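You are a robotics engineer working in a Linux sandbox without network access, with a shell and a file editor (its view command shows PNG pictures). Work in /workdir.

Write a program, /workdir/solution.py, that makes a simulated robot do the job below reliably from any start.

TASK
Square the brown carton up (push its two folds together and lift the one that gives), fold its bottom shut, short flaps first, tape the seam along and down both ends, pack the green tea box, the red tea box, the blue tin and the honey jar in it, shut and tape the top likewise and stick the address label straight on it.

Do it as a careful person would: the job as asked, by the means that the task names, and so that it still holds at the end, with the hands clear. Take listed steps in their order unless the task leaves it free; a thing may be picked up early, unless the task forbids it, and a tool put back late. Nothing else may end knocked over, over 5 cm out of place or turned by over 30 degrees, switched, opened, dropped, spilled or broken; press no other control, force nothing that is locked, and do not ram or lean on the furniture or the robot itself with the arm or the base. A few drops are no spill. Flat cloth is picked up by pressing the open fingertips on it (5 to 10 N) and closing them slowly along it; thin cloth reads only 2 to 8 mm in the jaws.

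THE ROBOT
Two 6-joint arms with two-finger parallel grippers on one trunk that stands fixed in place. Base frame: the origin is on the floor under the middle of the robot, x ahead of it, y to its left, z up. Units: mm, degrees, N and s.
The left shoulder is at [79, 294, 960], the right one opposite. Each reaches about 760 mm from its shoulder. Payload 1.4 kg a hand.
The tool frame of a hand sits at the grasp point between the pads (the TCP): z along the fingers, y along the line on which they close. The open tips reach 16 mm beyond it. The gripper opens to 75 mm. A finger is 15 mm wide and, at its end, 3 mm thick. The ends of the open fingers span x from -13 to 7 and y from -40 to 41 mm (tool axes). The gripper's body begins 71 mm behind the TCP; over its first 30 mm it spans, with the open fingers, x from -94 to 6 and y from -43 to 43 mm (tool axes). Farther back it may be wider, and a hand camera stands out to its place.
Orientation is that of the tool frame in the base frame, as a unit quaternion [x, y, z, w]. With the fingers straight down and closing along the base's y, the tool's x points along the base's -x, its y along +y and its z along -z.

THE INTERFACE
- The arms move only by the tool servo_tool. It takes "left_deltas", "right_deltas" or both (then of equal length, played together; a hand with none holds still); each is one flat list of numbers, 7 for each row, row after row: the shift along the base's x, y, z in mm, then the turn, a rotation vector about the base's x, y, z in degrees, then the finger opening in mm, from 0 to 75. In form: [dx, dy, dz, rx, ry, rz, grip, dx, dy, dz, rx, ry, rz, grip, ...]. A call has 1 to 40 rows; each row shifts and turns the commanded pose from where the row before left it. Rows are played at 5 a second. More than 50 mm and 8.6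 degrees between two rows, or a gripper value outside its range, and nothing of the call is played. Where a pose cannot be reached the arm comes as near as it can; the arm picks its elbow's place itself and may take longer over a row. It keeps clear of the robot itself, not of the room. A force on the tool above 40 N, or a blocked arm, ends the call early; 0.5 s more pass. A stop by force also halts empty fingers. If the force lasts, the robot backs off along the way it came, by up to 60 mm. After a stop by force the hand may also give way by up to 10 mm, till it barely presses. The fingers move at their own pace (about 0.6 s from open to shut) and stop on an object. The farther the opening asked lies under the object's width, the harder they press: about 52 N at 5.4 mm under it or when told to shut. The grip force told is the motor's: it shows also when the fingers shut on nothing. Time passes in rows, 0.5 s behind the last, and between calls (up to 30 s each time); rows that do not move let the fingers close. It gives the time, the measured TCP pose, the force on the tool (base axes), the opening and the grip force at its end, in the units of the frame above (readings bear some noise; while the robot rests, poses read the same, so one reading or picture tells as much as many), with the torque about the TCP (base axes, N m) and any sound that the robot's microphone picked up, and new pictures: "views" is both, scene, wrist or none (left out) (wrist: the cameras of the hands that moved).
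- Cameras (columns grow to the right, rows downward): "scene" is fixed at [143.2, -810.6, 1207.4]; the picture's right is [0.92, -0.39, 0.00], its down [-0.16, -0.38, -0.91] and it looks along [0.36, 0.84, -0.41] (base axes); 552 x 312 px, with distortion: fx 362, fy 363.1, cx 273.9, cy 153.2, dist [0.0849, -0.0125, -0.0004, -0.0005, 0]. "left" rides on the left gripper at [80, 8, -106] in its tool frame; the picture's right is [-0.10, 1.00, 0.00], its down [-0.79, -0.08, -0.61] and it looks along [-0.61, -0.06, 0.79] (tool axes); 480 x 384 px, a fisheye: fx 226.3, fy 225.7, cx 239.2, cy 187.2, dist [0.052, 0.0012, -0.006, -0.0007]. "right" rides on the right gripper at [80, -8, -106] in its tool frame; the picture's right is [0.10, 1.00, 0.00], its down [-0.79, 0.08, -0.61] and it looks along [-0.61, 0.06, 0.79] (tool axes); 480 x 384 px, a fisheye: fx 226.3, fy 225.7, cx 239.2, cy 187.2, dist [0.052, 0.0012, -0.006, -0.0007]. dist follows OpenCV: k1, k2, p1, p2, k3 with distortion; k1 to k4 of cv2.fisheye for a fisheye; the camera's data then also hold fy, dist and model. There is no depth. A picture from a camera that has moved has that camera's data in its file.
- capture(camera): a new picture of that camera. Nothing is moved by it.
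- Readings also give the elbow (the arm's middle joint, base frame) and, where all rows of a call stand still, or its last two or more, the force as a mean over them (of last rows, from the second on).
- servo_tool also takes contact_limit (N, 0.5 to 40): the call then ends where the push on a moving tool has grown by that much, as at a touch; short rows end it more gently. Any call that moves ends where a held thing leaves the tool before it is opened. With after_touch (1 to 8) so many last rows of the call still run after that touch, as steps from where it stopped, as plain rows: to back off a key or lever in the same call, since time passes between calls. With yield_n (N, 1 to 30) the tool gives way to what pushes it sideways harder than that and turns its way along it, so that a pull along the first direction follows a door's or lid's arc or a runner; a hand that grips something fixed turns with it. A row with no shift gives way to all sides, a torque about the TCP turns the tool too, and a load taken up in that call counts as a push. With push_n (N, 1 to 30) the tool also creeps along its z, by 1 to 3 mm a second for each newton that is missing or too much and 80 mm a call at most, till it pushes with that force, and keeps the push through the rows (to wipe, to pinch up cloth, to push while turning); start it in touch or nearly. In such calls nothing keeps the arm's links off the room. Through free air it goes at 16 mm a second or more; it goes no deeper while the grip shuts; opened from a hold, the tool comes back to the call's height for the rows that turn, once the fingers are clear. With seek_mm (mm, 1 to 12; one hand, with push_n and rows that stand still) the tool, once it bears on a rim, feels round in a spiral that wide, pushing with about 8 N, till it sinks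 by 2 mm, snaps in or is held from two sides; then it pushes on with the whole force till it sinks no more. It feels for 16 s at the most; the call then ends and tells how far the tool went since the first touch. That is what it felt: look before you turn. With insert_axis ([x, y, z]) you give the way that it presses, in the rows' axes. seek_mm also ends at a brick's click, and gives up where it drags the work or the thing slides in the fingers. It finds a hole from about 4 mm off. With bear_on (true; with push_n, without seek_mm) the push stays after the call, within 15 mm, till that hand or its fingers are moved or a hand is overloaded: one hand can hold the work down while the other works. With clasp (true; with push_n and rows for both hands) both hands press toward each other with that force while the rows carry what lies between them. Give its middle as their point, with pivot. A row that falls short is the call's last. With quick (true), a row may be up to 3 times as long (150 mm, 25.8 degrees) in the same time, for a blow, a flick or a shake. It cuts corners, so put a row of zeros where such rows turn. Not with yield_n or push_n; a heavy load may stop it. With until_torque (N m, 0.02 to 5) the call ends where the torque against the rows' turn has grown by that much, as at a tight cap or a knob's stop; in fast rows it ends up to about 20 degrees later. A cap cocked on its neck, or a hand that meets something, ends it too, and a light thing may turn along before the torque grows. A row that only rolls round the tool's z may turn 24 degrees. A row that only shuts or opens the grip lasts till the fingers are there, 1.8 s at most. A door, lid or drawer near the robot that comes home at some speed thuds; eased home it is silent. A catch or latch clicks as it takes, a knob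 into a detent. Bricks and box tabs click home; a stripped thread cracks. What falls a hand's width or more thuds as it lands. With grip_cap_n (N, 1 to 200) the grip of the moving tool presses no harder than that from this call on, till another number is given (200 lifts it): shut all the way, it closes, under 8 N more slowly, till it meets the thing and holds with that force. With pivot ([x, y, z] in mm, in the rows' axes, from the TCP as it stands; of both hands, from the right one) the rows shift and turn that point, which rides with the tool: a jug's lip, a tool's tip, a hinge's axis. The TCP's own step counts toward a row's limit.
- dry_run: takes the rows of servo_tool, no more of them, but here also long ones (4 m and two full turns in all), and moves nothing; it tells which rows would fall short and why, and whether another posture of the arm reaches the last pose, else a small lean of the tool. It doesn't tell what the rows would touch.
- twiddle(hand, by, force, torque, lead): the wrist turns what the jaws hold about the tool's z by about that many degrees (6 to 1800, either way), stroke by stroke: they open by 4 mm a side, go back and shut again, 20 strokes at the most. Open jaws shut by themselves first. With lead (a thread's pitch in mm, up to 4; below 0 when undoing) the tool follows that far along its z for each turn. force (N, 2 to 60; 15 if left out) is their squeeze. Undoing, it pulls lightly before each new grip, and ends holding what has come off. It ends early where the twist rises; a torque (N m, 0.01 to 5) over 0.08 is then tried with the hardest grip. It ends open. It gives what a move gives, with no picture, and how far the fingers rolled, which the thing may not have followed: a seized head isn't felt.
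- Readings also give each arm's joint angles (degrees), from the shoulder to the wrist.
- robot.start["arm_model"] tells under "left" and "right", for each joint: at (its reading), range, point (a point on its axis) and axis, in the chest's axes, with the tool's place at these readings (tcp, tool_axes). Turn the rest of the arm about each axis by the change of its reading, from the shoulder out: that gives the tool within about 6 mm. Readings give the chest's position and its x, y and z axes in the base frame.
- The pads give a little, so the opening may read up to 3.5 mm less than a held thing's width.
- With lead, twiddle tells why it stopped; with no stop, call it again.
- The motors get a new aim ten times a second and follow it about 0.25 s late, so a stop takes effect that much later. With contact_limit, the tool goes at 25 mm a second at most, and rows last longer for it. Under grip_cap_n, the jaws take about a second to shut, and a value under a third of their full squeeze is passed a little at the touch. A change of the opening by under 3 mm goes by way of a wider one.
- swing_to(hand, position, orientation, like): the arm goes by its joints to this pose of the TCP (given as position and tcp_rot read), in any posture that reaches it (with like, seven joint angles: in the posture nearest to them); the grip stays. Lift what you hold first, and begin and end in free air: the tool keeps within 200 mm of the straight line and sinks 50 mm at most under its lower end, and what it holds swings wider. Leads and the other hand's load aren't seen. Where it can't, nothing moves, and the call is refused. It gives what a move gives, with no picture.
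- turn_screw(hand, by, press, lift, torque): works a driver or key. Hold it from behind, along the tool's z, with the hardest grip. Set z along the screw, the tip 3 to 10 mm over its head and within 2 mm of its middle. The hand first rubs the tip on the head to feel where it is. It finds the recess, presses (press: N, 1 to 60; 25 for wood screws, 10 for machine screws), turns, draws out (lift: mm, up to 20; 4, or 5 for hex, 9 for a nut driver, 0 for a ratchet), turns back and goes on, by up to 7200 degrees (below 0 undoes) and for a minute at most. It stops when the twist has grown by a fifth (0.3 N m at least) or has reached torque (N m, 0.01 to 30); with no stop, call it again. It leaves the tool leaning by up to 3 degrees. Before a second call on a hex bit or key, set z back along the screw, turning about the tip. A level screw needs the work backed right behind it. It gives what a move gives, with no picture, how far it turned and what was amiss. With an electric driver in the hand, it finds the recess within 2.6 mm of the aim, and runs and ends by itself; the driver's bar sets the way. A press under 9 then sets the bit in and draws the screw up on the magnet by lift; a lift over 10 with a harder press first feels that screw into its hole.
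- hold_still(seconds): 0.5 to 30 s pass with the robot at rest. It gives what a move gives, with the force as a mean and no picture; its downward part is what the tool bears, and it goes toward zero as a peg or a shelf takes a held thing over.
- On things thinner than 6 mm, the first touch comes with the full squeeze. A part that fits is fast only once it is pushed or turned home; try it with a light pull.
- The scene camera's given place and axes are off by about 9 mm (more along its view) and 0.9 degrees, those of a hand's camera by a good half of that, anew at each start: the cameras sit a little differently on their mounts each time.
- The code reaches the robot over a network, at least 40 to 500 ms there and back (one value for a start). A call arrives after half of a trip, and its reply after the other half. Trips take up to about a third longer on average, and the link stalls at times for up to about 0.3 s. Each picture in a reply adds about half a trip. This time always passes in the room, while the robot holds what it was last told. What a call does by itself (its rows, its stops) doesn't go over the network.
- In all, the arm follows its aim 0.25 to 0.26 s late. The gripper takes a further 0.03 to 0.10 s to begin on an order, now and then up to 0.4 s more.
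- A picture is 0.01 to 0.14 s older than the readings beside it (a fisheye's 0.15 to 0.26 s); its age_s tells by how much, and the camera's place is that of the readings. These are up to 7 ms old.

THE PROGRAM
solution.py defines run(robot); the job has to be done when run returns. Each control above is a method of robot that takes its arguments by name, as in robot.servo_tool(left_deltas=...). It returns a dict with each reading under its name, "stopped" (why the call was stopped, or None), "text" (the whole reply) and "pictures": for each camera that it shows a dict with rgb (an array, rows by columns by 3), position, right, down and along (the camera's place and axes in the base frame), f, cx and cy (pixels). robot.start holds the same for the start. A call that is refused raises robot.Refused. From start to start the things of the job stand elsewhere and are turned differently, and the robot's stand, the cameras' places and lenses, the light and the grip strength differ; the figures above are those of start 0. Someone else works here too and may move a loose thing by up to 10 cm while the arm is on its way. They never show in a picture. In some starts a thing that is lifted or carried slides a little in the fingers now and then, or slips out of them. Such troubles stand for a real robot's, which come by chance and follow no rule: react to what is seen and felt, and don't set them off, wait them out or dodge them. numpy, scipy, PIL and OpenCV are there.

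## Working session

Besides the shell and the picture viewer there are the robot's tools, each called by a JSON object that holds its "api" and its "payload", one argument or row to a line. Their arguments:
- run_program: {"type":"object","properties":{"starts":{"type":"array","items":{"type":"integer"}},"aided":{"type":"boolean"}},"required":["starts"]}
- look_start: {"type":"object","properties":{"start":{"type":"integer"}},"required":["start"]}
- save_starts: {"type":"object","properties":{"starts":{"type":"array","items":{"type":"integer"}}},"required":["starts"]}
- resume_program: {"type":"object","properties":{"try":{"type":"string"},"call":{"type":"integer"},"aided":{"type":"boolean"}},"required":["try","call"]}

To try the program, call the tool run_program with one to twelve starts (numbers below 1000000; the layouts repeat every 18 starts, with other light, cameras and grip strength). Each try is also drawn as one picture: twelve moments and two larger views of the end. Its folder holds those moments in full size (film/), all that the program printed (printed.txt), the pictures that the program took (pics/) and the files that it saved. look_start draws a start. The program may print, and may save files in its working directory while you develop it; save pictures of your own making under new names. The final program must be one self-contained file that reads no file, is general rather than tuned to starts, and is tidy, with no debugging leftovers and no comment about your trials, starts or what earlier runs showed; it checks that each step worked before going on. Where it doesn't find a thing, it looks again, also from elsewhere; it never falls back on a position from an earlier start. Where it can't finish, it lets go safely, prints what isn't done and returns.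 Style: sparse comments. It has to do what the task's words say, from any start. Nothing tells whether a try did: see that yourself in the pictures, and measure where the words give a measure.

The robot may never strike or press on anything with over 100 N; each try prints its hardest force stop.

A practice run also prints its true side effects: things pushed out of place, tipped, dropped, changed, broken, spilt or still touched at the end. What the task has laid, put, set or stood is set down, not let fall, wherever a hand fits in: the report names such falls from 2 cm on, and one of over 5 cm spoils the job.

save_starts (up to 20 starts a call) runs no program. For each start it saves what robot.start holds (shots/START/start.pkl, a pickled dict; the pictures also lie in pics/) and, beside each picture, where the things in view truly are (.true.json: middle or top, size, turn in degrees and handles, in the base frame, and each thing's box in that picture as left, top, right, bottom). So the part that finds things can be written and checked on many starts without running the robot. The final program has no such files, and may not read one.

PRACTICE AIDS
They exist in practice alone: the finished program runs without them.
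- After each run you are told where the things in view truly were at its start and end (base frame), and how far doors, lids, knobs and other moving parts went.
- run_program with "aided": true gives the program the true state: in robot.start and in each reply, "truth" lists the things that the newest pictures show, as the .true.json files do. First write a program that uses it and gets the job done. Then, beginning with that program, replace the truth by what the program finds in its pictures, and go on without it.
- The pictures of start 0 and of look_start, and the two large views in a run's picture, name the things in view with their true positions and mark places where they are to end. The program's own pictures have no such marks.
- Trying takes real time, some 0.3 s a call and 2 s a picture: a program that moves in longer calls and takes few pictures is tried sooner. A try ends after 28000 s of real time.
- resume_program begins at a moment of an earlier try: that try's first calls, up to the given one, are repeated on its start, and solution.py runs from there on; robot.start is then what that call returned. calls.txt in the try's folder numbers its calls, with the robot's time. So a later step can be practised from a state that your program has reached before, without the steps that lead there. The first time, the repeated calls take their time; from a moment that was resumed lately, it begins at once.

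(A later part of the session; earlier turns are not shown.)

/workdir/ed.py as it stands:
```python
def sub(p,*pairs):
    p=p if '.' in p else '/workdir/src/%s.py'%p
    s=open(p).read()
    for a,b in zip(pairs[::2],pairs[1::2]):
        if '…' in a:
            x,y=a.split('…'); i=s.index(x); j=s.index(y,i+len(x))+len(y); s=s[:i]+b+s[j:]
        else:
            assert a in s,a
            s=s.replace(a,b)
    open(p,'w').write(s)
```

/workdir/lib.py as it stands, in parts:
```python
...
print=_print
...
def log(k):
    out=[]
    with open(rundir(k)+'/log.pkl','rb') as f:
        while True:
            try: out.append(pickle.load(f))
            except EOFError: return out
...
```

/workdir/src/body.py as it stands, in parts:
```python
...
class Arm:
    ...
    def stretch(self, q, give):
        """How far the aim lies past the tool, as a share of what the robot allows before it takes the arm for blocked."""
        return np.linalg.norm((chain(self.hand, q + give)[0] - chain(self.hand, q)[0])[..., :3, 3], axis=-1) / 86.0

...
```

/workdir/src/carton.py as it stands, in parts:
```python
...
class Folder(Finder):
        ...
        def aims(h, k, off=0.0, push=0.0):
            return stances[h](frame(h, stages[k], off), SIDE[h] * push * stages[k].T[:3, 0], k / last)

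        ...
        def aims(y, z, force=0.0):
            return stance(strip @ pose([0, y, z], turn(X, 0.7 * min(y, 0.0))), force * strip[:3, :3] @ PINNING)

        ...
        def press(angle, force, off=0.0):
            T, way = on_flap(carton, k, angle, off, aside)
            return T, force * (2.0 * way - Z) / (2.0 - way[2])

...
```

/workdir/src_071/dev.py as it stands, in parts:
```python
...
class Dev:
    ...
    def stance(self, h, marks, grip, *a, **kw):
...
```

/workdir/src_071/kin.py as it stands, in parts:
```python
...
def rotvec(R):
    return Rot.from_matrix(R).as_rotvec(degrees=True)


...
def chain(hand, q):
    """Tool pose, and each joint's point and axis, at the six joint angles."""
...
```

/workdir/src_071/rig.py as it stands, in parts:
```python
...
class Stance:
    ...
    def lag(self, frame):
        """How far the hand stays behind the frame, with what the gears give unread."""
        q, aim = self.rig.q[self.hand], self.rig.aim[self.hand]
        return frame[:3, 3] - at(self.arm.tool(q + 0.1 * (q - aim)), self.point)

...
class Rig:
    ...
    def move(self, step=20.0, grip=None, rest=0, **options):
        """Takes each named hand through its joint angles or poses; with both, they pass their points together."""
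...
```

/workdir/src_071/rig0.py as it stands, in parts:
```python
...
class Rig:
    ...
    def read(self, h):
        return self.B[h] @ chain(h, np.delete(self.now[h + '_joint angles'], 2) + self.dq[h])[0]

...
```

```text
truly, at the start (base frame, mm): brown carton middle [362.0, -165.0, 742.0], turned -84.0 degrees; green tea box middle [391.0, 185.0, 760.0], turned -161.0 degrees; brown carton inside top [318.0, -170.0, 818.0], turned -84.0 degrees; red tea box middle [238.0, 136.0, 760.0], turned 26.0 degrees; blue tin middle [400.0, 80.0, 760.0], turned 10.0 degrees; honey jar middle [506.0, 158.0, 760.0], turned -4.0 degrees; address label middle [484.0, 60.0, 815.0], turned -90.0 degrees; brown carton left bottom flap middle [274.0, -140.0, 748.0], turned to 0.0 degrees (shut 90.0, open 0.0); label feeder middle [510.0, 60.0, 777.0], turned -90.0 degrees; brown carton front bottom flap middle [274.0, -175.0, 742.0], turned to 0.0 degrees (shut 90.0, open 0.0); brown carton left wall middle [359.0, -131.0, 748.0], turned to 2.0 degrees (shut 90.0, open 0.0); brown carton left top flap middle [443.0, -121.0, 748.0], turned to 0.0 degrees (shut 90.0, open 0.0); brown carton front top flap middle [451.0, -156.0, 742.0], turned to 0.0 degrees (shut 90.0, open 0.0); brown carton back bottom flap middle [290.0, -324.0, 751.0], turned to 0.0 degrees (shut 90.0, open 0.0); brown carton back wall middle [378.0, -314.0, 751.0], turned to 178.0 degrees (shut 90.0, open 0.0); brown carton back top flap middle [467.0, -305.0, 751.0], turned to 0.0 degrees (shut 90.0, open 0.0)
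truly, at the end (base frame, mm): brown carton middle [473.0, -126.0, 792.0], turned -54.0 degrees; address label middle [393.0, -194.0, 845.0], turned -145.0 degrees; brown carton right top flap middle [454.0, -231.0, 839.0], turned to 89.9 degrees (shut 90.0, open 0.0); brown carton back top flap middle [380.0, -195.0, 843.0], turned to 90.1 degrees (shut 90.0, open 0.0); brown carton back wall middle [349.0, -218.0, 792.0], turned to 90.1 degrees (shut 90.0, open 0.0); red tape gun middle [370.0, -614.0, 769.0], turned 10.0 degrees; brown carton right wall middle [477.0, -262.0, 792.0], turned to 89.9 degrees (shut 90.0, open 0.0); brown carton front top flap middle [442.0, -149.0, 843.0], turned to 90.2 degrees (shut 90.0, open 0.0); brown carton left top flap middle [367.0, -113.0, 837.0], turned to 92.7 degrees (shut 90.0, open 0.0); carton leaflet middle [672.0, -298.0, 873.0], turned -88.0 degrees; brown carton left wall middle [344.0, -82.0, 792.0], turned to 89.9 degrees (shut 90.0, open 0.0)
truly, parts that move: brown carton left bottom flap turns from 90 (shut) to 0 (open) degrees: 0 at the start, 0 to 153.6 on the way, 89.7 at the end; brown carton front bottom flap turns from 90 (shut) to 0 (open) degrees: 0 at the start, -1.6 to 90.3 on the way, 90 at the end; brown carton left wall turns from 90 (shut) to 0 (open) degrees: 2 at the start, 2 to 130.1 on the way, 89.9 at the end; brown carton left top flap turns from 90 (shut) to 0 (open) degrees: 0 at the start, 0 to 154.4 on the way, 92.7 at the end; brown carton front top flap turns from 90 (shut) to 0 (open) degrees: 0 at the start, -22.1 to 90.3 on the way, 90.2 at the end; brown carton back bottom flap turns from 90 (shut) to 0 (open) degrees: 0 at the start, -8.9 to 90.3 on the way, 90 at the end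; brown carton back wall turns from 90 (shut) to 0 (open) degrees: 178 at the start, 49.9 to 178 on the way, 90.1 at the end; brown carton back top flap turns from 90 (shut) to 0 (open) degrees: 0 at the start, -0.8 to 90.3 on the way, 90.1 at the end

start 101: the program ran to its end; ended at 490 s after 211 calls; force stops 0; side effects: none; picture: runs/072_start101/film.png
truly, at the start (base frame, mm): brown carton middle [523.0, -248.0, 742.0], turned -86.0 degrees; green tea box middle [635.0, 121.0, 760.0], turned -61.0 degrees; brown carton inside top [479.0, -252.0, 818.0], turned -86.0 degrees; red tea box middle [513.0, 134.0, 760.0], turned 55.0 degrees; blue tin middle [453.0, -45.0, 760.0], turned -126.0 degrees; honey jar middle [406.0, 113.0, 760.0], turned -31.0 degrees; address label middle [583.0, -39.0, 815.0], turned -76.0 degrees; brown carton left bottom flap middle [436.0, -220.0, 748.0], turned to 0.0 degrees (shut 90.0, open 0.0); brown carton front bottom flap middle [435.0, -255.0, 742.0], turned to 0.0 degrees (shut 90.0, open 0.0); brown carton left wall middle [521.0, -213.0, 748.0], turned to 2.0 degrees (shut 90.0, open 0.0); brown carton back bottom flap middle [446.0, -404.0, 751.0], turned to 0.0 degrees (shut 90.0, open 0.0); brown carton right bottom flap middle [453.0, -439.0, 744.0], turned to -0.0 degrees (shut 90.0, open 0.0); brown carton left top flap middle [605.0, -207.0, 748.0], turned to 0.0 degrees (shut 90.0, open 0.0); label feeder middle [609.0, -33.0, 777.0], turned -76.0 degrees; brown carton back wall middle [535.0, -398.0, 751.0], turned to 178.0 degrees (shut 90.0, open 0.0)
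truly, at the end (base frame, mm): brown carton middle [528.0, -304.0, 742.0], turned -105.0 degrees; green tea box middle [635.0, 121.0, 760.0], turned -61.0 degrees; brown carton inside top [485.0, -292.0, 819.0], turned -105.0 degrees; red tea box middle [513.0, 134.0, 760.0], turned 55.0 degrees; blue tin middle [453.0, -45.0, 760.0], turned -126.0 degrees; honey jar middle [406.0, 113.0, 760.0], turned -31.0 degrees; address label middle [583.0, -39.0, 815.0], turned -76.0 degrees; brown carton back bottom flap middle [403.0, -425.0, 751.0], turned to 0.1 degrees (shut 90.0, open 0.0); brown carton right bottom flap middle [397.0, -460.0, 744.0], turned to -0.0 degrees (shut 90.0, open 0.0); brown carton back wall middle [489.0, -448.0, 751.0], turned to 178.0 degrees (shut 90.0, open 0.0); brown carton right wall middle [479.0, -482.0, 744.0], turned to 2.0 degrees (shut 90.0, open 0.0); brown carton front bottom flap middle [442.0, -280.0, 742.0], turned to -0.0 degrees (shut 90.0, open 0.0); brown carton left bottom flap middle [455.0, -247.0, 748.0], turned to 0.4 degrees (shut 90.0, open 0.0); brown carton back top flap middle [574.0, -471.0, 751.0], turned to 0.0 degrees (shut 90.0, open 0.0); brown carton right top flap middle [561.0, -504.0, 744.0], turned to 0.1 degrees (shut 90.0, open 0.0); brown carton left wall middle [537.0, -270.0, 748.0], turned to 2.0 degrees (shut 90.0, open 0.0)
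truly, parts that move: brown carton left bottom flap turns from 90 (shut) to 0 (open) degrees: 0 at the start, 0 to 0.5 on the way, 0.4 at the end; brown carton front bottom flap turns from 90 (shut) to 0 (open) degrees: 0 at the start, -0.1 to 0.1 on the way, -0 at the end; brown carton left wall turns from 90 (shut) to 0 (open) degrees: 2 at the start, 2 to 2 on the way, 2 at the end; brown carton back bottom flap turns from 90 (shut) to 0 (open) degrees: 0 at the start, 0 to 0.1 on the way, 0.1 at the end; brown carton right bottom flap turns from 90 (shut) to 0 (open) degrees: -0 at the start, -0 to -0 on the way, -0 at the end; brown carton left top flap turns from 90 (shut) to 0 (open) degrees: 0 at the start, 0 to 0 on the way, 0 at the end; brown carton back wall turns from 90 (shut) to 0 (open) degrees: 178 at the start, 178 to 178 on the way, 178 at the end; brown carton right wall turns from 90 (shut) to 0 (open) degrees: 2 at the start, 2 to 2 on the way, 2 at the end

start 102: the program ran to its end; ended at 2048 s after 823 calls; force stops 0; side effects: none; picture: runs/072_start102/film.png
truly, at the start (base frame, mm): brown carton middle [327.0, -201.0, 742.0], turned -86.0 degrees; green tea box middle [251.0, 0.0, 760.0], turned 98.0 degrees; brown carton inside top [282.0, -205.0, 818.0], turned -86.0 degrees; red tea box middle [289.0, 144.0, 760.0], turned 130.0 degrees; blue tin middle [339.0, -16.0, 760.0], turned -156.0 degrees; honey jar middle [421.0, 225.0, 760.0], turned 180.0 degrees; address label middle [541.0, 54.0, 815.0], turned -58.0 degrees; brown carton left wall middle [324.0, -166.0, 748.0], turned to 2.0 degrees (shut 90.0, open 0.0); brown carton left bottom flap middle [239.0, -173.0, 748.0], turned to 0.0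 degrees (shut 90.0, open 0.0); brown carton front bottom flap middle [238.0, -208.0, 742.0], turned to 0.0 degrees (shut 90.0, open 0.0); brown carton left top flap middle [409.0, -160.0, 748.0], turned to 0.0 degrees (shut 90.0, open 0.0); brown carton front top flap middle [415.0, -195.0, 742.0], turned to 0.0 degrees (shut 90.0, open 0.0); brown carton back wall middle [338.0, -351.0, 751.0], turned to 178.0 degrees (shut 90.0, open 0.0); brown carton back bottom flap middle [249.0, -358.0, 751.0], turned to 0.0 degrees (shut 90.0, open 0.0); brown carton back top flap middle [427.0, -344.0, 751.0], turned to 0.0 degrees (shut 90.0, open 0.0); brown carton right wall middle [341.0, -386.0, 744.0], turned to 2.0 degrees (shut 90.0, open 0.0)
truly, at the end (base frame, mm): brown carton middle [475.0, -125.0, 792.0], turned -54.0 degrees; address label middle [400.0, -187.0, 845.0], turned -143.0 degrees; brown carton right top flap middle [456.0, -230.0, 839.0], turned to 89.9 degrees (shut 90.0, open 0.0); brown carton back top flap middle [382.0, -194.0, 843.0], turned to 90.0 degrees (shut 90.0, open 0.0); brown carton back wall middle [351.0, -216.0, 792.0], turned to 90.2 degrees (shut 90.0, open 0.0); brown carton right wall middle [479.0, -261.0, 792.0], turned to 89.8 degrees (shut 90.0, open 0.0); red tape gun middle [434.0, -588.0, 769.0], turned 15.0 degrees; brown carton front top flap middle [444.0, -148.0, 843.0], turned to 90.2 degrees (shut 90.0, open 0.0); brown carton left top flap middle [369.0, -111.0, 838.0], turned to 92.4 degrees (shut 90.0, open 0.0); brown carton left wall middle [347.0, -81.0, 792.0], turned to 89.8 degrees (shut 90.0, open 0.0)
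truly, parts that move: brown carton left wall turns from 90 (shut) to 0 (open) degrees: 2 at the start, 2 to 130.1 on the way, 89.8 at the end; brown carton left bottom flap turns from 90 (shut) to 0 (open) degrees: 0 at the start, 0 to 155.5 on the way, 89.7 at the end; brown carton front bottom flap turns from 90 (shut) to 0 (open) degrees: 0 at the start, -2.8 to 90.3 on the way, 90 at the end; brown carton left top flap turns from 90 (shut) to 0 (open) degrees: 0 at the start, 0 to 153.4 on the way, 92.4 at the end; brown carton front top flap turns from 90 (shut) to 0 (open) degrees: 0 at the start, -9.2 to 90.3 on the way, 90.2 at the end; brown carton back wall turns from 90 (shut) to 0 (open) degrees: 178 at the start, 49.9 to 178 on the way, 90.2 at the end; brown carton back bottom flap turns from 90 (shut) to 0 (open) degrees: 0 at the start, -9.7 to 90.3 on the way, 90 at the end; brown carton back top flap turns from 90 (shut) to 0 (open) degrees: 0 at the start, -1.5 to 90.3 on the way, 90 at the end

start 103: the program ran to its end; ended at 2270 s after 893 calls; force stops 0; side effects: none; picture: runs/072_start103/film.png
truly, at the start (base frame, mm): green tea box middle [424.0, 234.0, 760.0], turned 103.0 degrees; brown carton inside top [476.0, -62.0, 818.0], turned -98.0 degrees; red tea box middle [540.0, 278.0, 760.0], turned 96.0 degrees; blue tin middle [459.0, 132.0, 760.0], turned -4.0 degrees; honey jar middle [668.0, 44.0, 760.0], turned -41.0 degrees; address label middle [678.0, 189.0, 815.0], turned -109.0 degrees; brown carton back bottom flap middle [411.0, -205.0, 751.0], turned to 0.0 degrees (shut 90.0, open 0.0); brown carton front bottom flap middle [432.0, -56.0, 742.0], turned to 0.0 degrees (shut 90.0, open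 0.0); brown carton left bottom flap middle [441.0, -22.0, 748.0], turned to 0.0 degrees (shut 90.0, open 0.0); brown carton right bottom flap middle [411.0, -240.0, 744.0], turned to -0.0 degrees (shut 90.0, open 0.0); brown carton back wall middle [499.0, -217.0, 751.0], turned to 178.0 degrees (shut 90.0, open 0.0); brown carton left wall middle [525.0, -34.0, 748.0], turned to 2.0 degrees (shut 90.0, open 0.0); brown carton back top flap middle [587.0, -229.0, 751.0], turned to 0.0 degrees (shut 90.0, open 0.0); brown carton front top flap middle [608.0, -81.0, 742.0], turned to 0.0 degrees (shut 90.0, open 0.0); brown carton left top flap middle [609.0, -45.0, 748.0], turned to 0.0 degrees (shut 90.0, open 0.0); label feeder middle [702.0, 180.0, 777.0], turned -109.0 degrees
truly, at the end (base frame, mm): brown carton middle [473.0, -124.0, 792.0], turned -53.0 degrees; address label middle [391.0, -187.0, 845.0], turned -143.0 degrees; brown carton right top flap middle [456.0, -229.0, 839.0], turned to 89.9 degrees (shut 90.0, open 0.0); brown carton back top flap middle [381.0, -194.0, 843.0], turned to 89.9 degrees (shut 90.0, open 0.0); brown carton back wall middle [350.0, -217.0, 792.0], turned to 90.1 degrees (shut 90.0, open 0.0); brown carton right wall middle [479.0, -260.0, 792.0], turned to 89.9 degrees (shut 90.0, open 0.0); red tape gun middle [523.0, -494.0, 769.0], turned 37.0 degrees; brown carton front top flap middle [442.0, -147.0, 843.0], turned to 90.2 degrees (shut 90.0, open 0.0); brown carton left top flap middle [367.0, -111.0, 837.0], turned to 93.0 degrees (shut 90.0, open 0.0); brown carton left wall middle [344.0, -81.0, 792.0], turned to 89.9 degrees (shut 90.0, open 0.0)
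truly, parts that move: brown carton back bottom flap turns from 90 (shut) to 0 (open) degrees: 0 at the start, -8.4 to 90.3 on the way, 90 at the end; brown carton front bottom flap turns from 90 (shut) to 0 (open) degrees: 0 at the start, -2 to 90.3 on the way, 90 at the end; brown carton left bottom flap turns from 90 (shut) to 0 (open) degrees: 0 at the start, 0 to 153.5 on the way, 89.7 at the end; brown carton right bottom flap turns from 90 (shut) to 0 (open) degrees: -0 at the start, -0 to 100.3 on the way, 89.7 at the end; brown carton back wall turns from 90 (shut) to 0 (open) degrees: 178 at the start, 49.9 to 178 on the way, 90.1 at the end; brown carton left wall turns from 90 (shut) to 0 (open) degrees: 2 at the start, 2 to 130.1 on the way, 89.9 at the end; brown carton back top flap turns from 90 (shut) to 0 (open) degrees: 0 at the start, -0.9 to 90.3 on the way, 89.9 at the end; brown carton front top flap turns from 90 (shut) to 0 (open) degrees: 0 at the start, -10.6 to 90.3 on the way, 90.2 at the end

start 105: the program ran to its end; ended at 2237 s after 911 calls; force stops 0; side effects: none; picture: runs/072_start105/film.png
truly, at the start (base frame, mm): brown carton middle [494.0, -221.0, 742.0], turned -114.0 degrees; green tea box middle [336.0, 21.0, 760.0], turned 25.0 degrees; brown carton inside top [453.0, -203.0, 818.0], turned -114.0 degrees; red tea box middle [351.0, 187.0, 760.0], turned -129.0 degrees; blue tin middle [473.0, 202.0, 760.0], turned 53.0 degrees; honey jar middle [436.0, 17.0, 760.0], turned -40.0 degrees; address label middle [617.0, 64.0, 815.0], turned -119.0 degrees; brown carton back bottom flap middle [352.0, -323.0, 751.0], turned to 0.0 degrees (shut 90.0, open 0.0); brown carton front bottom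 flap middle [412.0, -186.0, 742.0], turned to 0.0 degrees (shut 90.0, open 0.0); brown carton left bottom flap middle [430.0, -155.0, 748.0], turned to 0.0 degrees (shut 90.0, open 0.0); brown carton right bottom flap middle [342.0, -357.0, 744.0], turned to -0.0 degrees (shut 90.0, open 0.0); brown carton back wall middle [434.0, -359.0, 751.0], turned to 178.0 degrees (shut 90.0, open 0.0); brown carton left wall middle [508.0, -189.0, 748.0], turned to 2.0 degrees (shut 90.0, open 0.0); brown carton right wall middle [419.0, -391.0, 744.0], turned to 2.0 degrees (shut 90.0, open 0.0); brown carton back top flap middle [515.0, -394.0, 751.0], turned to 0.0 degrees (shut 90.0, open 0.0); brown carton front top flap middle [575.0, -257.0, 742.0], turned to 0.0 degrees (shut 90.0, open 0.0)
truly, at the end (base frame, mm): brown carton middle [472.0, -134.0, 792.0], turned -55.0 degrees; address label middle [392.0, -197.0, 845.0], turned -145.0 degrees; brown carton right top flap middle [452.0, -239.0, 839.0], turned to 89.9 degrees (shut 90.0, open 0.0); brown carton back top flap middle [378.0, -201.0, 843.0], turned to 90.1 degrees (shut 90.0, open 0.0); brown carton back wall middle [347.0, -223.0, 792.0], turned to 90.3 degrees (shut 90.0, open 0.0); brown carton right wall middle [474.0, -270.0, 792.0], turned to 89.7 degrees (shut 90.0, open 0.0); brown carton front top flap middle [440.0, -156.0, 843.0], turned to 90.2 degrees (shut 90.0, open 0.0); brown carton left top flap middle [366.0, -119.0, 838.0], turned to 91.7 degrees (shut 90.0, open 0.0); red tape gun middle [555.0, -616.0, 769.0], turned -6.0 degrees; brown carton left wall middle [344.0, -88.0, 792.0], turned to 89.7 degrees (shut 90.0, open 0.0)
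truly, parts that move: brown carton back bottom flap turns from 90 (shut) to 0 (open) degrees: 0 at the start, -8.6 to 90.3 on the way, 90 at the end; brown carton front bottom flap turns from 90 (shut) to 0 (open) degrees: 0 at the start, -1.5 to 90.3 on the way, 90 at the end; brown carton left bottom flap turns from 90 (shut) to 0 (open) degrees: 0 at the start, 0 to 151 on the way, 89.7 at the end; brown carton right bottom flap turns from 90 (shut) to 0 (open) degrees: -0 at the start, -0 to 99.4 on the way, 89.7 at the end; brown carton back wall turns from 90 (shut) to 0 (open) degrees: 178 at the start, 50 to 178 on the way, 90.3 at the end; brown carton left wall turns from 90 (shut) to 0 (open) degrees: 2 at the start, 2 to 130 on the way, 89.7 at the end; brown carton right wall turns from 90 (shut) to 0 (open) degrees: 2 at the start, 2 to 130 on the way, 89.7 at the end; brown carton back top flap turns from 90 (shut) to 0 (open) degrees: 0 at the start, -1.1 to 90.3 on the way, 90.1 at the end

start 106: the program ran to its end; ended at 2236 s after 955 calls; force stops 0; side effects: none; picture: runs/072_start106/film.png
truly, at the start (base frame, mm): brown carton middle [465.0, -233.0, 742.0], turned -101.0 degrees; green tea box middle [395.0, 11.0, 760.0], turned 30.0 degrees; brown carton inside top [421.0, -224.0, 818.0], turned -101.0 degrees; red tea box middle [374.0, 123.0, 760.0], turned -111.0 degrees; blue tin middle [509.0, 17.0, 760.0], turned -161.0 degrees; honey jar middle [610.0, -49.0, 760.0], turned 131.0 degrees; address label middle [686.0, 66.0, 815.0], turned -78.0 degrees; brown carton left bottom flap middle [388.0, -182.0, 748.0], turned to 0.0 degrees (shut 90.0, open 0.0); brown carton front bottom flap middle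 [378.0, -216.0, 742.0], turned to 0.0 degrees (shut 90.0, open 0.0); brown carton back bottom flap middle [349.0, -363.0, 751.0], turned to 0.0 degrees (shut 90.0, open 0.0); brown carton left wall middle [472.0, -198.0, 748.0], turned to 2.0 degrees (shut 90.0, open 0.0); brown carton right bottom flap middle [347.0, -398.0, 744.0], turned to -0.0 degrees (shut 90.0, open 0.0); brown carton back wall middle [437.0, -380.0, 751.0], turned to 178.0 degrees (shut 90.0, open 0.0); brown carton right wall middle [430.0, -415.0, 744.0], turned to 2.0 degrees (shut 90.0, open 0.0); brown carton left top flap middle [555.0, -214.0, 748.0], turned to 0.0 degrees (shut 90.0, open 0.0); brown carton front top flap middle [552.0, -250.0, 742.0], turned to 0.0 degrees (shut 90.0, open 0.0)
truly, at the end (base frame, mm): brown carton middle [478.0, -127.0, 792.0], turned -54.0 degrees; address label middle [399.0, -191.0, 845.0], turned -145.0 degrees; brown carton right top flap middle [459.0, -232.0, 839.0], turned to 89.9 degrees (shut 90.0, open 0.0); brown carton back top flap middle [385.0, -196.0, 843.0], turned to 90.2 degrees (shut 90.0, open 0.0); brown carton back wall middle [354.0, -218.0, 792.0], turned to 90.2 degrees (shut 90.0, open 0.0); brown carton right wall middle [482.0, -263.0, 792.0], turned to 89.8 degrees (shut 90.0, open 0.0); brown carton front top flap middle [447.0, -150.0, 843.0], turned to 90.2 degrees (shut 90.0, open 0.0); brown carton left top flap middle [372.0, -113.0, 837.0], turned to 93.2 degrees (shut 90.0, open 0.0); red tape gun middle [522.0, -617.0, 769.0], turned 27.0 degrees; brown carton left wall middle [350.0, -82.0, 792.0], turned to 89.8 degrees (shut 90.0, open 0.0)
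truly, parts that move: brown carton left bottom flap turns from 90 (shut) to 0 (open) degrees: 0 at the start, 0 to 156.2 on the way, 89.7 at the end; brown carton front bottom flap turns from 90 (shut) to 0 (open) degrees: 0 at the start, -2.2 to 90.3 on the way, 90 at the end; brown carton back bottom flap turns from 90 (shut) to 0 (open) degrees: 0 at the start, -8.2 to 90.3 on the way, 90 at the end; brown carton left wall turns from 90 (shut) to 0 (open) degrees: 2 at the start, 2 to 129.9 on the way, 89.8 at the end; brown carton right bottom flap turns from 90 (shut) to 0 (open) degrees: -0 at the start, -0 to 99.5 on the way, 89.7 at the end; brown carton back wall turns from 90 (shut) to 0 (open) degrees: 178 at the start, 50.1 to 178 on the way, 90.2 at the end; brown carton right wall turns from 90 (shut) to 0 (open) degrees: 2 at the start, 2 to 129.9 on the way, 89.8 at the end; brown carton left top flap turns from 90 (shut) to 0 (open) degrees: 0 at the start, 0 to 154.6 on the way, 93.2 at the end
```

```bash
cd /workdir; for s in 92 98 101; do echo == $s; grep -vE "^#[0-9]+ t[0-9]+ -?[0-9]+ [0-9]+ \[" runs/072_start$s/out.txt | tail -24 | sed 's/ dC.*//' | cut -c1-150; done; for d in runs/072_*; do echo ${d#runs/072_} $(grep -E "BEFORE|SHOVED|ALIGNED" $d/out.txt | sed 's/ dC.*//; s/^#[0-9]* t[0-9]* //; s/ 0\]/]/; s/EFORE\|HOVED\|LIGNED//; s/\] \[[0-9]* [0-9]* [0-9]* [0-9]*\]/]/'); done
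```

```text
== 92
#259 t734 gun 0.80 [375 -619 740 10 0 0]
#259 t734 BEFORE [411 -173 -54 0] [412 -170 -53] [88 53 93 53]
#260 MOVED green tea box [-54 12 0]
#275 t780 SHOVED [414 -207 -54 0]
#288 t815 ALIGNED [412 -172 -53 0]
#313 t864 grasp 0.86 [-0.9 1.7 -0.3 0.6]
#352 ['heard: snap']
#371 t988 taped [67 69 73 75 76 73 70 67 64]
#371 t988 == s5 [90 90 89 90 89]
#397 t1073 lead 2.6
#403 t1085 == s6 [91 -0 2 -1 -0]
why pick l 165.1 2:lee=-2.0 2:room2=-6.3
#412 ["left hand out of reach, approached as far as the arm can: row 18 (row 18: the arm would meet the robot's body; short by 24.0 mm and 3.0 degrees
#414 TROUBLE a move was cut short <lambda>:2143 stow:2063 relay:2026 pick:1960 approach:2301 approach:745 travel:1036 travel:896 move:804 play:821
why pick l 165.1 2:lee=-2.0 2:room2=-6.3
#427 ["left hand out of reach, approached as far as the arm can: row 12 (row 12: the arm would meet the robot's body; short by 4.0 mm and 1.0 degrees)
#429 TROUBLE a move was cut short <lambda>:2143 stow:2063 relay:2026 pick:1960 approach:2301 approach:745 travel:1036 travel:896 move:804 play:821
why pick l 165.1 2:lee=-2.0 2:room2=-6.3
#442 ["left hand out of reach, approached as far as the arm can: row 16 (row 16: the arm would meet the robot's body; short by 5.0 mm and 4.0 degrees)
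#444 TROUBLE a move was cut short <lambda>:2143 stow:2063 relay:2026 pick:1960 approach:2301 approach:745 travel:1036 travel:896 move:804 play:821
why pick l 165.1 2:lee=-2.0 2:room2=-6.3
#457 ["left hand out of reach, approached as far as the arm can: row 21 (row 21: the arm would meet the robot's body; short by 17.0 mm and 2.0 degrees
#459 TROUBLE a move was cut short <lambda>:2143 stow:2063 relay:2026 pick:1960 approach:2301 approach:745 travel:1036 travel:896 move:804 play:821
EXC Failed('a move was cut short') run:2335 attempt:2171 <lambda>:2143 stow:2063 relay:2026 pick:1960 approach:2301 approach:745 travel:1036 travel:89
== 98
#428 t1082 green tea box 50.4
#430 SLID green tea box [7 -2 5] [-2 -8 7]
#435 t1095 set [3.9 0.1 1.9]
#457 t1145 green tea box 50.4
#466 t1156 set [1.2 0.4 0.1]
#479 t1182 green tea box 50.4
#481 SLID green tea box [-4 9 7] [-13 4 5]
#487 t1199 set [-0.2 -0 3.4]
#494 t1215 == s7 [90 -0 1 -0 -0]
#504 t1236 red tea box 50.4
#506 SLID red tea box [-0 -8 9] [5 -5 12]
#513 t1248 set [0.7 -1.2 -2.8]
#527 t1275 red tea box 50.4
why put r 3.5 0:carton49=0.1
#534 t1289 set [1.8 0.6 1.3]
#541 t1306 == s8 [90 1 -0 0 -1]
#550 t1326 blue tin 56.3
#552 ['stopped in row 9 (right hand): the held thing left the tool; the commanded pose is now the measured one']
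#552 SLID blue tin [9 4 2] [182 23 124]
#554 TROUBLE a move was cut short <lambda>:2143 stow:2067 put:1981 approach:2301 approach:745 travel:1036 travel:896 move:804 play:821
#581 TROUBLE the blue tin is not where it should be <lambda>:2143 stow:2054 regain:2020 review:1105
#607 TROUBLE the blue tin is not where it should be <lambda>:2143 stow:2054 regain:2020 review:1105
#633 TROUBLE the blue tin is not where it should be <lambda>:2143 stow:2054 regain:2020 review:1105
EXC Failed('the blue tin is not where it should be') run:2335 attempt:2171 <lambda>:2143 stow:2054 regain:2020 review:1105
== 101
edge 352.0 err 1 1 1 1 0 1
#38 t115 == s1 [2 0 0 0 0]
#53 t182 att [46 57 -68]
#66 t204 pin 8.6 10.2 7.8
#72 t214 pin 8.6 14.7 7.1
#77 t222 pin 8.6 17.6 0.9
#78 ['stopped in row 3 (left hand): the arm was blocked (hand on something outside); the commanded pose is now the measured one']
#80 TROUBLE a move was cut short square:1386 erect:1357 pin:1344 move:804 play:821
#108 t292 att [46 57 -68]
#122 t315 pin 9.0 12.1 5.6
#128 ['stopped in row 10 (left hand): the arm was blocked (hand on something outside); the commanded pose is now the measured one']
#130 TROUBLE a move was cut short square:1386 erect:1357 pin:1338 move:804 play:821
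#159 t395 att [46 57 -68]
#172 t418 pin 8.5 5.9 -0.0
#173 ['stopped in row 3 (left hand): the arm was blocked (hand on something outside); the commanded pose is now the measured one']
#175 TROUBLE a move was cut short square:1386 erect:1357 pin:1344 move:804 play:821
#187 t452 att [46 57 -68]
#201 t474 pin 7.7 6.5 0.4
#202 ['stopped in row 3 (left hand): the arm was blocked (hand on something outside); the commanded pose is now the measured one']
#204 TROUBLE a move was cut short square:1386 erect:1357 pin:1344 move:804 play:821
EXC Failed('a move was cut short') run:2335 attempt:2171 square:1386 erect:1357 pin:1344 move:804 play:821
start100 B [407 -177 -55] [412 -170 -53] S [413 -212 -55] A [412 -172 -54] B [421 -166 -47] [411 -170 -53] S [415 -196 -48] A [409 -172 -53]
start101
start102 B [416 -173 -55] [412 -170 -53] S [426 -206 -64] A [415 -172 -53] B [404 -181 -55] [412 -170 -53] S [420 -215 -65] A [407 -174 -54]
start103 B [413 -174 -52] [412 -170 -53] S [424 -206 -42] A [410 -169 -54] B [416 -131 -47] [412 -170 -53] S [428 -162 -37] A [412 -168 -53]
start105 B [413 -168 -54] [412 -170 -53] S [421 -205 -63] A [413 -171 -53] B [402 -173 -57] [412 -170 -53] S [414 -207 -67] A [407 -179 -55]
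start106 B [415 -179 -53] [413 -177 -53] S [425 -214 -63] A [415 -178 -53] B [405 -178 -56] [412 -170 -53] S [416 -212 -65] A [410 -174 -54]
start92 B [411 -173 -54] [412 -170 -53] S [414 -207 -54] A [412 -172 -53]
start93 B [419 -179 -54] [419 -170 -53] S [428 -211 -54] A [416 -170 -53] B [408 -128 -37] [419 -170 -53]
start94 B [374 -159 -55] [393 -164 -54] S [382 -190 -65] A [394 -165 -54] B [385 -166 -56] [393 -162 -54] S [385 -194 -67] A [383 -168 -56]
start96 B [413 -171 -54] [412 -170 -53] S [424 -207 -64] A [415 -171 -52] B [399 -184 -56] [412 -170 -53] S [410 -216 -66] A [407 -175 -55]
start98 B [464 -170 -52] [460 -170 -50] S [472 -203 -62] A [458 -170 -50]
start99 B [388 -246 -59] [385 -256 -59] S [391 -282 -69] A [387 -257 -59] B [374 -270 -61] [386 -260 -59] S [386 -304 -72] A [383 -263 -61]
```

```bash
cd /workdir && cat > t.py <<'E'
from lib import *
import re
def e(r,h='left'):
    q=np.delete(r[h+'_joint angles'],2); A,B=chain(h,q)[0],chain(h,r['sent'][h])[0]
    return np.linalg.norm((A-B)[:3,3]),np.linalg.norm(rotvec(B[:3,:3]@A[:3,:3].T)),r['sent'][h]-q
for d in sorted(glob.glob('runs/07[12]_*')):
    k=(int(d[5:8]),int(d.split('start')[1])); L={r['n']:r for r in log(k)}; t=open(d+'/out.txt').read()
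    ns=[int(x) for x in re.findall(r'#(\d+) t\d+ pin',t)]
    for n in (ns if k[1]==101 else ns[-1:]):
        a,b=e(L[n]),e(L[n+1]); m=max(e(L[i])[0] for i in range(n,n+15))
        print(k[1],k[1]%18,n,'%.0f %.0f | %.0f %.0f max %.0f'%(a[0],a[1],b[0],b[1],m),(a if k[1]==101 else b)[2].round().astype(int),np.delete(L[n]['left_joint angles'],2).round().astype(int), L[n+1]['stopped'] or '')
E
python3 t.py | sed 's/  */ /g; s/\[ /[/g'; sed -n '173,175p' runs/072_start101/calls.txt | cut -c1-300
```

```text
19 1 52 58 9 | 61 10 max 61 [0 3 2 6 -1 1] [68 52 96 -9 107 -21] 
25 7 74 58 10 | 61 10 max 61 [-1 2 2 6 -1 1] [65 50 100 -14 104 -28] 
38 2 80 58 9 | 58 10 max 58 [0 2 2 5 0 1] [70 48 99 -8 98 -25] 
41 5 69 50 9 | 50 9 max 50 [0 2 2 5 0 0] [67 35 125 -27 106 -18] 
44 8 68 55 9 | 57 10 max 57 [0 2 2 6 -1 1] [59 49 102 -13 106 -25] 
48 12 74 55 9 | 55 9 max 55 [-1 2 2 4 0 1] [72 52 86 4 106 -16] 
49 13 68 51 9 | 50 9 max 51 [0 2 2 6 -1 1] [55 38 128 -32 98 -32] 
52 16 67 59 10 | 64 10 max 64 [0 3 2 5 -1 1] [64 53 92 -14 103 -30] 
53 17 70 55 9 | 55 9 max 55 [0 2 2 5 -1 1] [71 53 88 2 117 -2] 
69 15 69 59 10 | 59 10 max 60 [0 2 2 6 0 1] [57 51 94 -7 88 -46] 
76 4 193 47 8 | 47 8 max 47 [0 2 2 5 0 1] [66 37 122 -17 96 -22] 
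83 11 68 57 8 | 70 10 max 70 [0 3 2 5 -1 1] [64 70 57 13 105 -19] 
100 10 68 56 9 | 56 9 max 56 [0 2 2 6 0 0] [71 45 104 -12 103 -15] 
101 11 66 60 9 | 10 1 max 80 [0 3 1 5 -1 1] [63 70 57 12 105 -21] 
101 11 72 69 11 | 6 0 max 80 [0 3 2 6 -1 1] [63 72 54 12 104 -21] 
101 11 77 62 9 | 80 13 max 80 [0 3 2 5 -1 1] [62 72 53 13 104 -22] stopped in row 3 (left hand): the arm was blocked (hand on something outside); the commanded pose is now the measured one
101 11 122 59 9 | 7 0 max 75 [0 3 1 5 -1 1] [60 70 57 10 99 -27] 
101 11 172 58 9 | 77 12 max 77 [0 2 3 4 0 1] [61 70 58 9 97 -29] stopped in row 3 (left hand): the arm was blocked (hand on something outside); the commanded pose is now the measured one
173 419.6 s servo_tool
174 420.4 s swing_to
175 421.2 s swing_toTraceback (most recent call last):
  File "/workdir/t.py", line 10, in <module>
    a,b=e(L[n]),e(L[n+1]); m=max(e(L[i])[0] for i in range(n,n+15))
                             ~~~^^^^^^^^^^^^^^^^^^^^^^^^^^^^^^^^^^^
  File "/workdir/t.py", line 10, in <genexpr>
    a,b=e(L[n]),e(L[n+1]); m=max(e(L[i])[0] for i in range(n,n+15))
                                   ~^^^
KeyError: 212
```

```bash
cd /workdir && cat > t.py <<'E'
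from ed import sub
sub('carton',"""        felt = lambda: -stance.lag(strip) @ strip[:3, 1:3]
""","""        def press(y, z, stretch):
            tried, q = np.array([aims(y, z, force) for force in np.linspace(1.0, 0.2, 41)]), self.q['left']
            self.move(6.0, left=tried[np.argmin(np.maximum(stretch, stance.arm.stretch(q, tried + self.bias['left'] - q)))])

        felt = lambda: -stance.lag(strip) @ strip[:3, 1:3]
""","        probing, firm = np.minimum(1.0, np.array([0.62, 0.78]) / stance.arm.stretch(aims(0, 0), aims(0, 0, 1) - aims(0, 0)))\n","",
"self.move(6.0, left=aims(10, felt()[1], probing))","press(10, felt()[1], 0.64)",
"self.move(6.0, left=aims(edge, level, probing))","press(edge, level, 0.66)",
"self.move(6.0, left=aims(edge, level, firm))","press(edge, level, 0.75)")
E
python3 t.py; cat > t.py <<'E'
from lib import *
for k,ns in (((72,101),(66,72,77,78,173)),((71,83),(68,69)),((71,52),(67,68))):
  L={r['n']:r for r in log(k)}
  for n in ns:
    r=L[n];h='left';q=np.delete(r[h+'_joint angles'],2);p=np.delete(L[n-1][h+'_joint angles'],2); f=lambda a,b:np.linalg.norm((chain(h,a)[0]-chain(h,b)[0])[:3,3]).round()
    print(k,n,f(q,r['sent'][h]),f(p,r['sent'][h]),f(p,r['aim'][h]),r['sent'][h]-r['aim'][h])
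E
python3 t.py; sed -n 1,60p src/cam.py; grep -n "^def \|^class " src/cam.py
```

```text
(72, 101) 66 60.0 65.0 61.0 [-0.1 -0.1  0.5  0.2 -0.2  0.1]
(72, 101) 72 69.0 71.0 61.0 [-0.1  0.9 -0.3  1.  -0.4  0.3]
(72, 101) 77 62.0 63.0 54.0 [ 0.   0.7  0.3  0.  -0.2  0.2]
(72, 101) 78 80.0 75.0 66.0 [ 0.   0.7  0.3  0.  -0.2  0.2]
(72, 101) 173 77.0 72.0 63.0 [-0.   0.2  1.  -0.3  0.3  0.4]
(71, 83) 68 57.0 63.0 55.0 [-0.2  0.1  0.9 -0.  -0.4  0.2]
(71, 83) 69 70.0 70.0 63.0 [-0.2  0.1  0.9 -0.  -0.4  0.2]
(71, 52) 67 59.0 64.0 54.0 [ 0.   0.3  1.1 -0.4 -0.1  0.3]
(71, 52) 68 64.0 66.0 56.0 [ 0.   0.3  1.1 -0.4 -0.2  0.3]


CARD_RGB = np.array([160.0, 127.0, 89.0])
FINGER_RGB = np.array([1.083, 1.0, 0.9])
COLOURS = {  # hue, its half range, least and most saturation, least and most brightness
    TEAL: (180, 60, 0.025, 0.3, 45, 210),
    CARD: (-57, 13, 0.27, 0.56, 28, 300),
    GREEN: (-135, 27, 0.13, 2.0, 20, 300),
    RED: (-8, 22, 0.22, 2.0, 30, 300),
    GOLD: (-84, 19, 0.2, 2.0, 85, 300),
    BLUE: (125, 28, 0.17, 2.0, 12, 150),
    WHITE: (0, 999, -1.0, 0.17, 165, 300),
    DARK: (0, 999, -1.0, 0.12, 1, 88),
    TAPE: (-63, 14, 0.55, 2.0, 35, 300),
}


def likeness(rgb, colour):
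    hue, half, pale, deep, dim, bright = COLOURS[colour]
    r, g, b = np.moveaxis(np.log(rgb + 10.0), -1, 0)
    tint, depth, light = heading([r - g, b - g]), np.hypot(r - g, b - g), np.log(rgb.max(-1) + 1.0)
    inside = np.min([(half - np.abs(wrap(tint - hue))) / 8.0, (depth - pale) / 0.05, (deep - depth) / 0.05,
                     (light - np.log(dim)) / 0.25, (np.log(bright) - light) / 0.25], 0)
    glare = 0.6 * (rgb.min(-1) > 190) * (colour in (GREEN, RED, GOLD))
    return np.maximum(np.clip(0.5 + inside, 0, 1), glare).astype(np.float32)


def sample(image, px):
    flat = px.reshape(-1, px.shape[-2], 2).astype(np.float32)
    found = [cv2.remap(image, flat[k:k + 30000], None, cv2.INTER_LINEAR) for k in range(0, len(flat), 30000)]
    return np.concatenate(found).reshape(px.shape[:-1] + image.shape[2:])


class View:
    """A picture from a hand's fisheye; clear marks where it shows something other than the robot."""

    def __init__(self, pic, arm, q, balls, radii):
        self.arm, self.q = arm, q
        self.raw = cv2.GaussianBlur(np.asarray(pic['rgb'], np.float32), (0, 0), 0.6)
        self.f = np.array([pic['f'], pic['fy']], float)
        self.c = np.array([pic['cx'], pic['cy']], float)
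        self.k = np.r_[pic['dist'][::-1], 1.0]
        R = Rot.from_matrix(np.column_stack([pic['right'], pic['down'], pic['along']])).as_matrix()
        self.lens = inv(chain(arm.hand, q)[0]) @ pose(pic['position'], R)
        self.T = self.place()
        rows, columns = self.raw.shape[:2]
        px = np.stack(np.meshgrid(np.arange(1.5, columns, 4), np.arange(1.5, rows, 4)), -1)
        way = balls - self.T[:3, 3]
        far = np.linalg.norm(way, axis=1)
        seen = far > radii + 45.0
        hidden = (self.rays(px) @ way[seen].T > np.sqrt(far[seen] ** 2 - (radii[seen] + 7.0) ** 2)).any(-1)
        clear = ~hidden & (np.linalg.norm(px - self.c, axis=-1) < 1.08 * self.f[0]) & (px[..., 1] < 0.72 * rows)
        clear = cv2.erode(clear.astype(np.float32), None, borderValue=0)
        self.clear = cv2.resize(clear, (columns, rows), interpolation=cv2.INTER_NEAREST)

    def place(self):
        return self.arm.tool(self.q) @ self.lens @ self.arm.mount

    @property
    def rgb(self):
18:def likeness(rgb, colour):
28:def sample(image, px):
34:class View:
127:def motions(frames, count, step=0.05):
133:def fit(views, things, spreads, others=(), reaches=(12, 7, 4, 2.5), arms=()):
186:def read_flaps(views, carton):
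202:def search(views, thing, xs, ys, turns, inset, taken):
226:def coverage(views, centre, colours):
246:def carve(views, centre, cores, attitudes):
```

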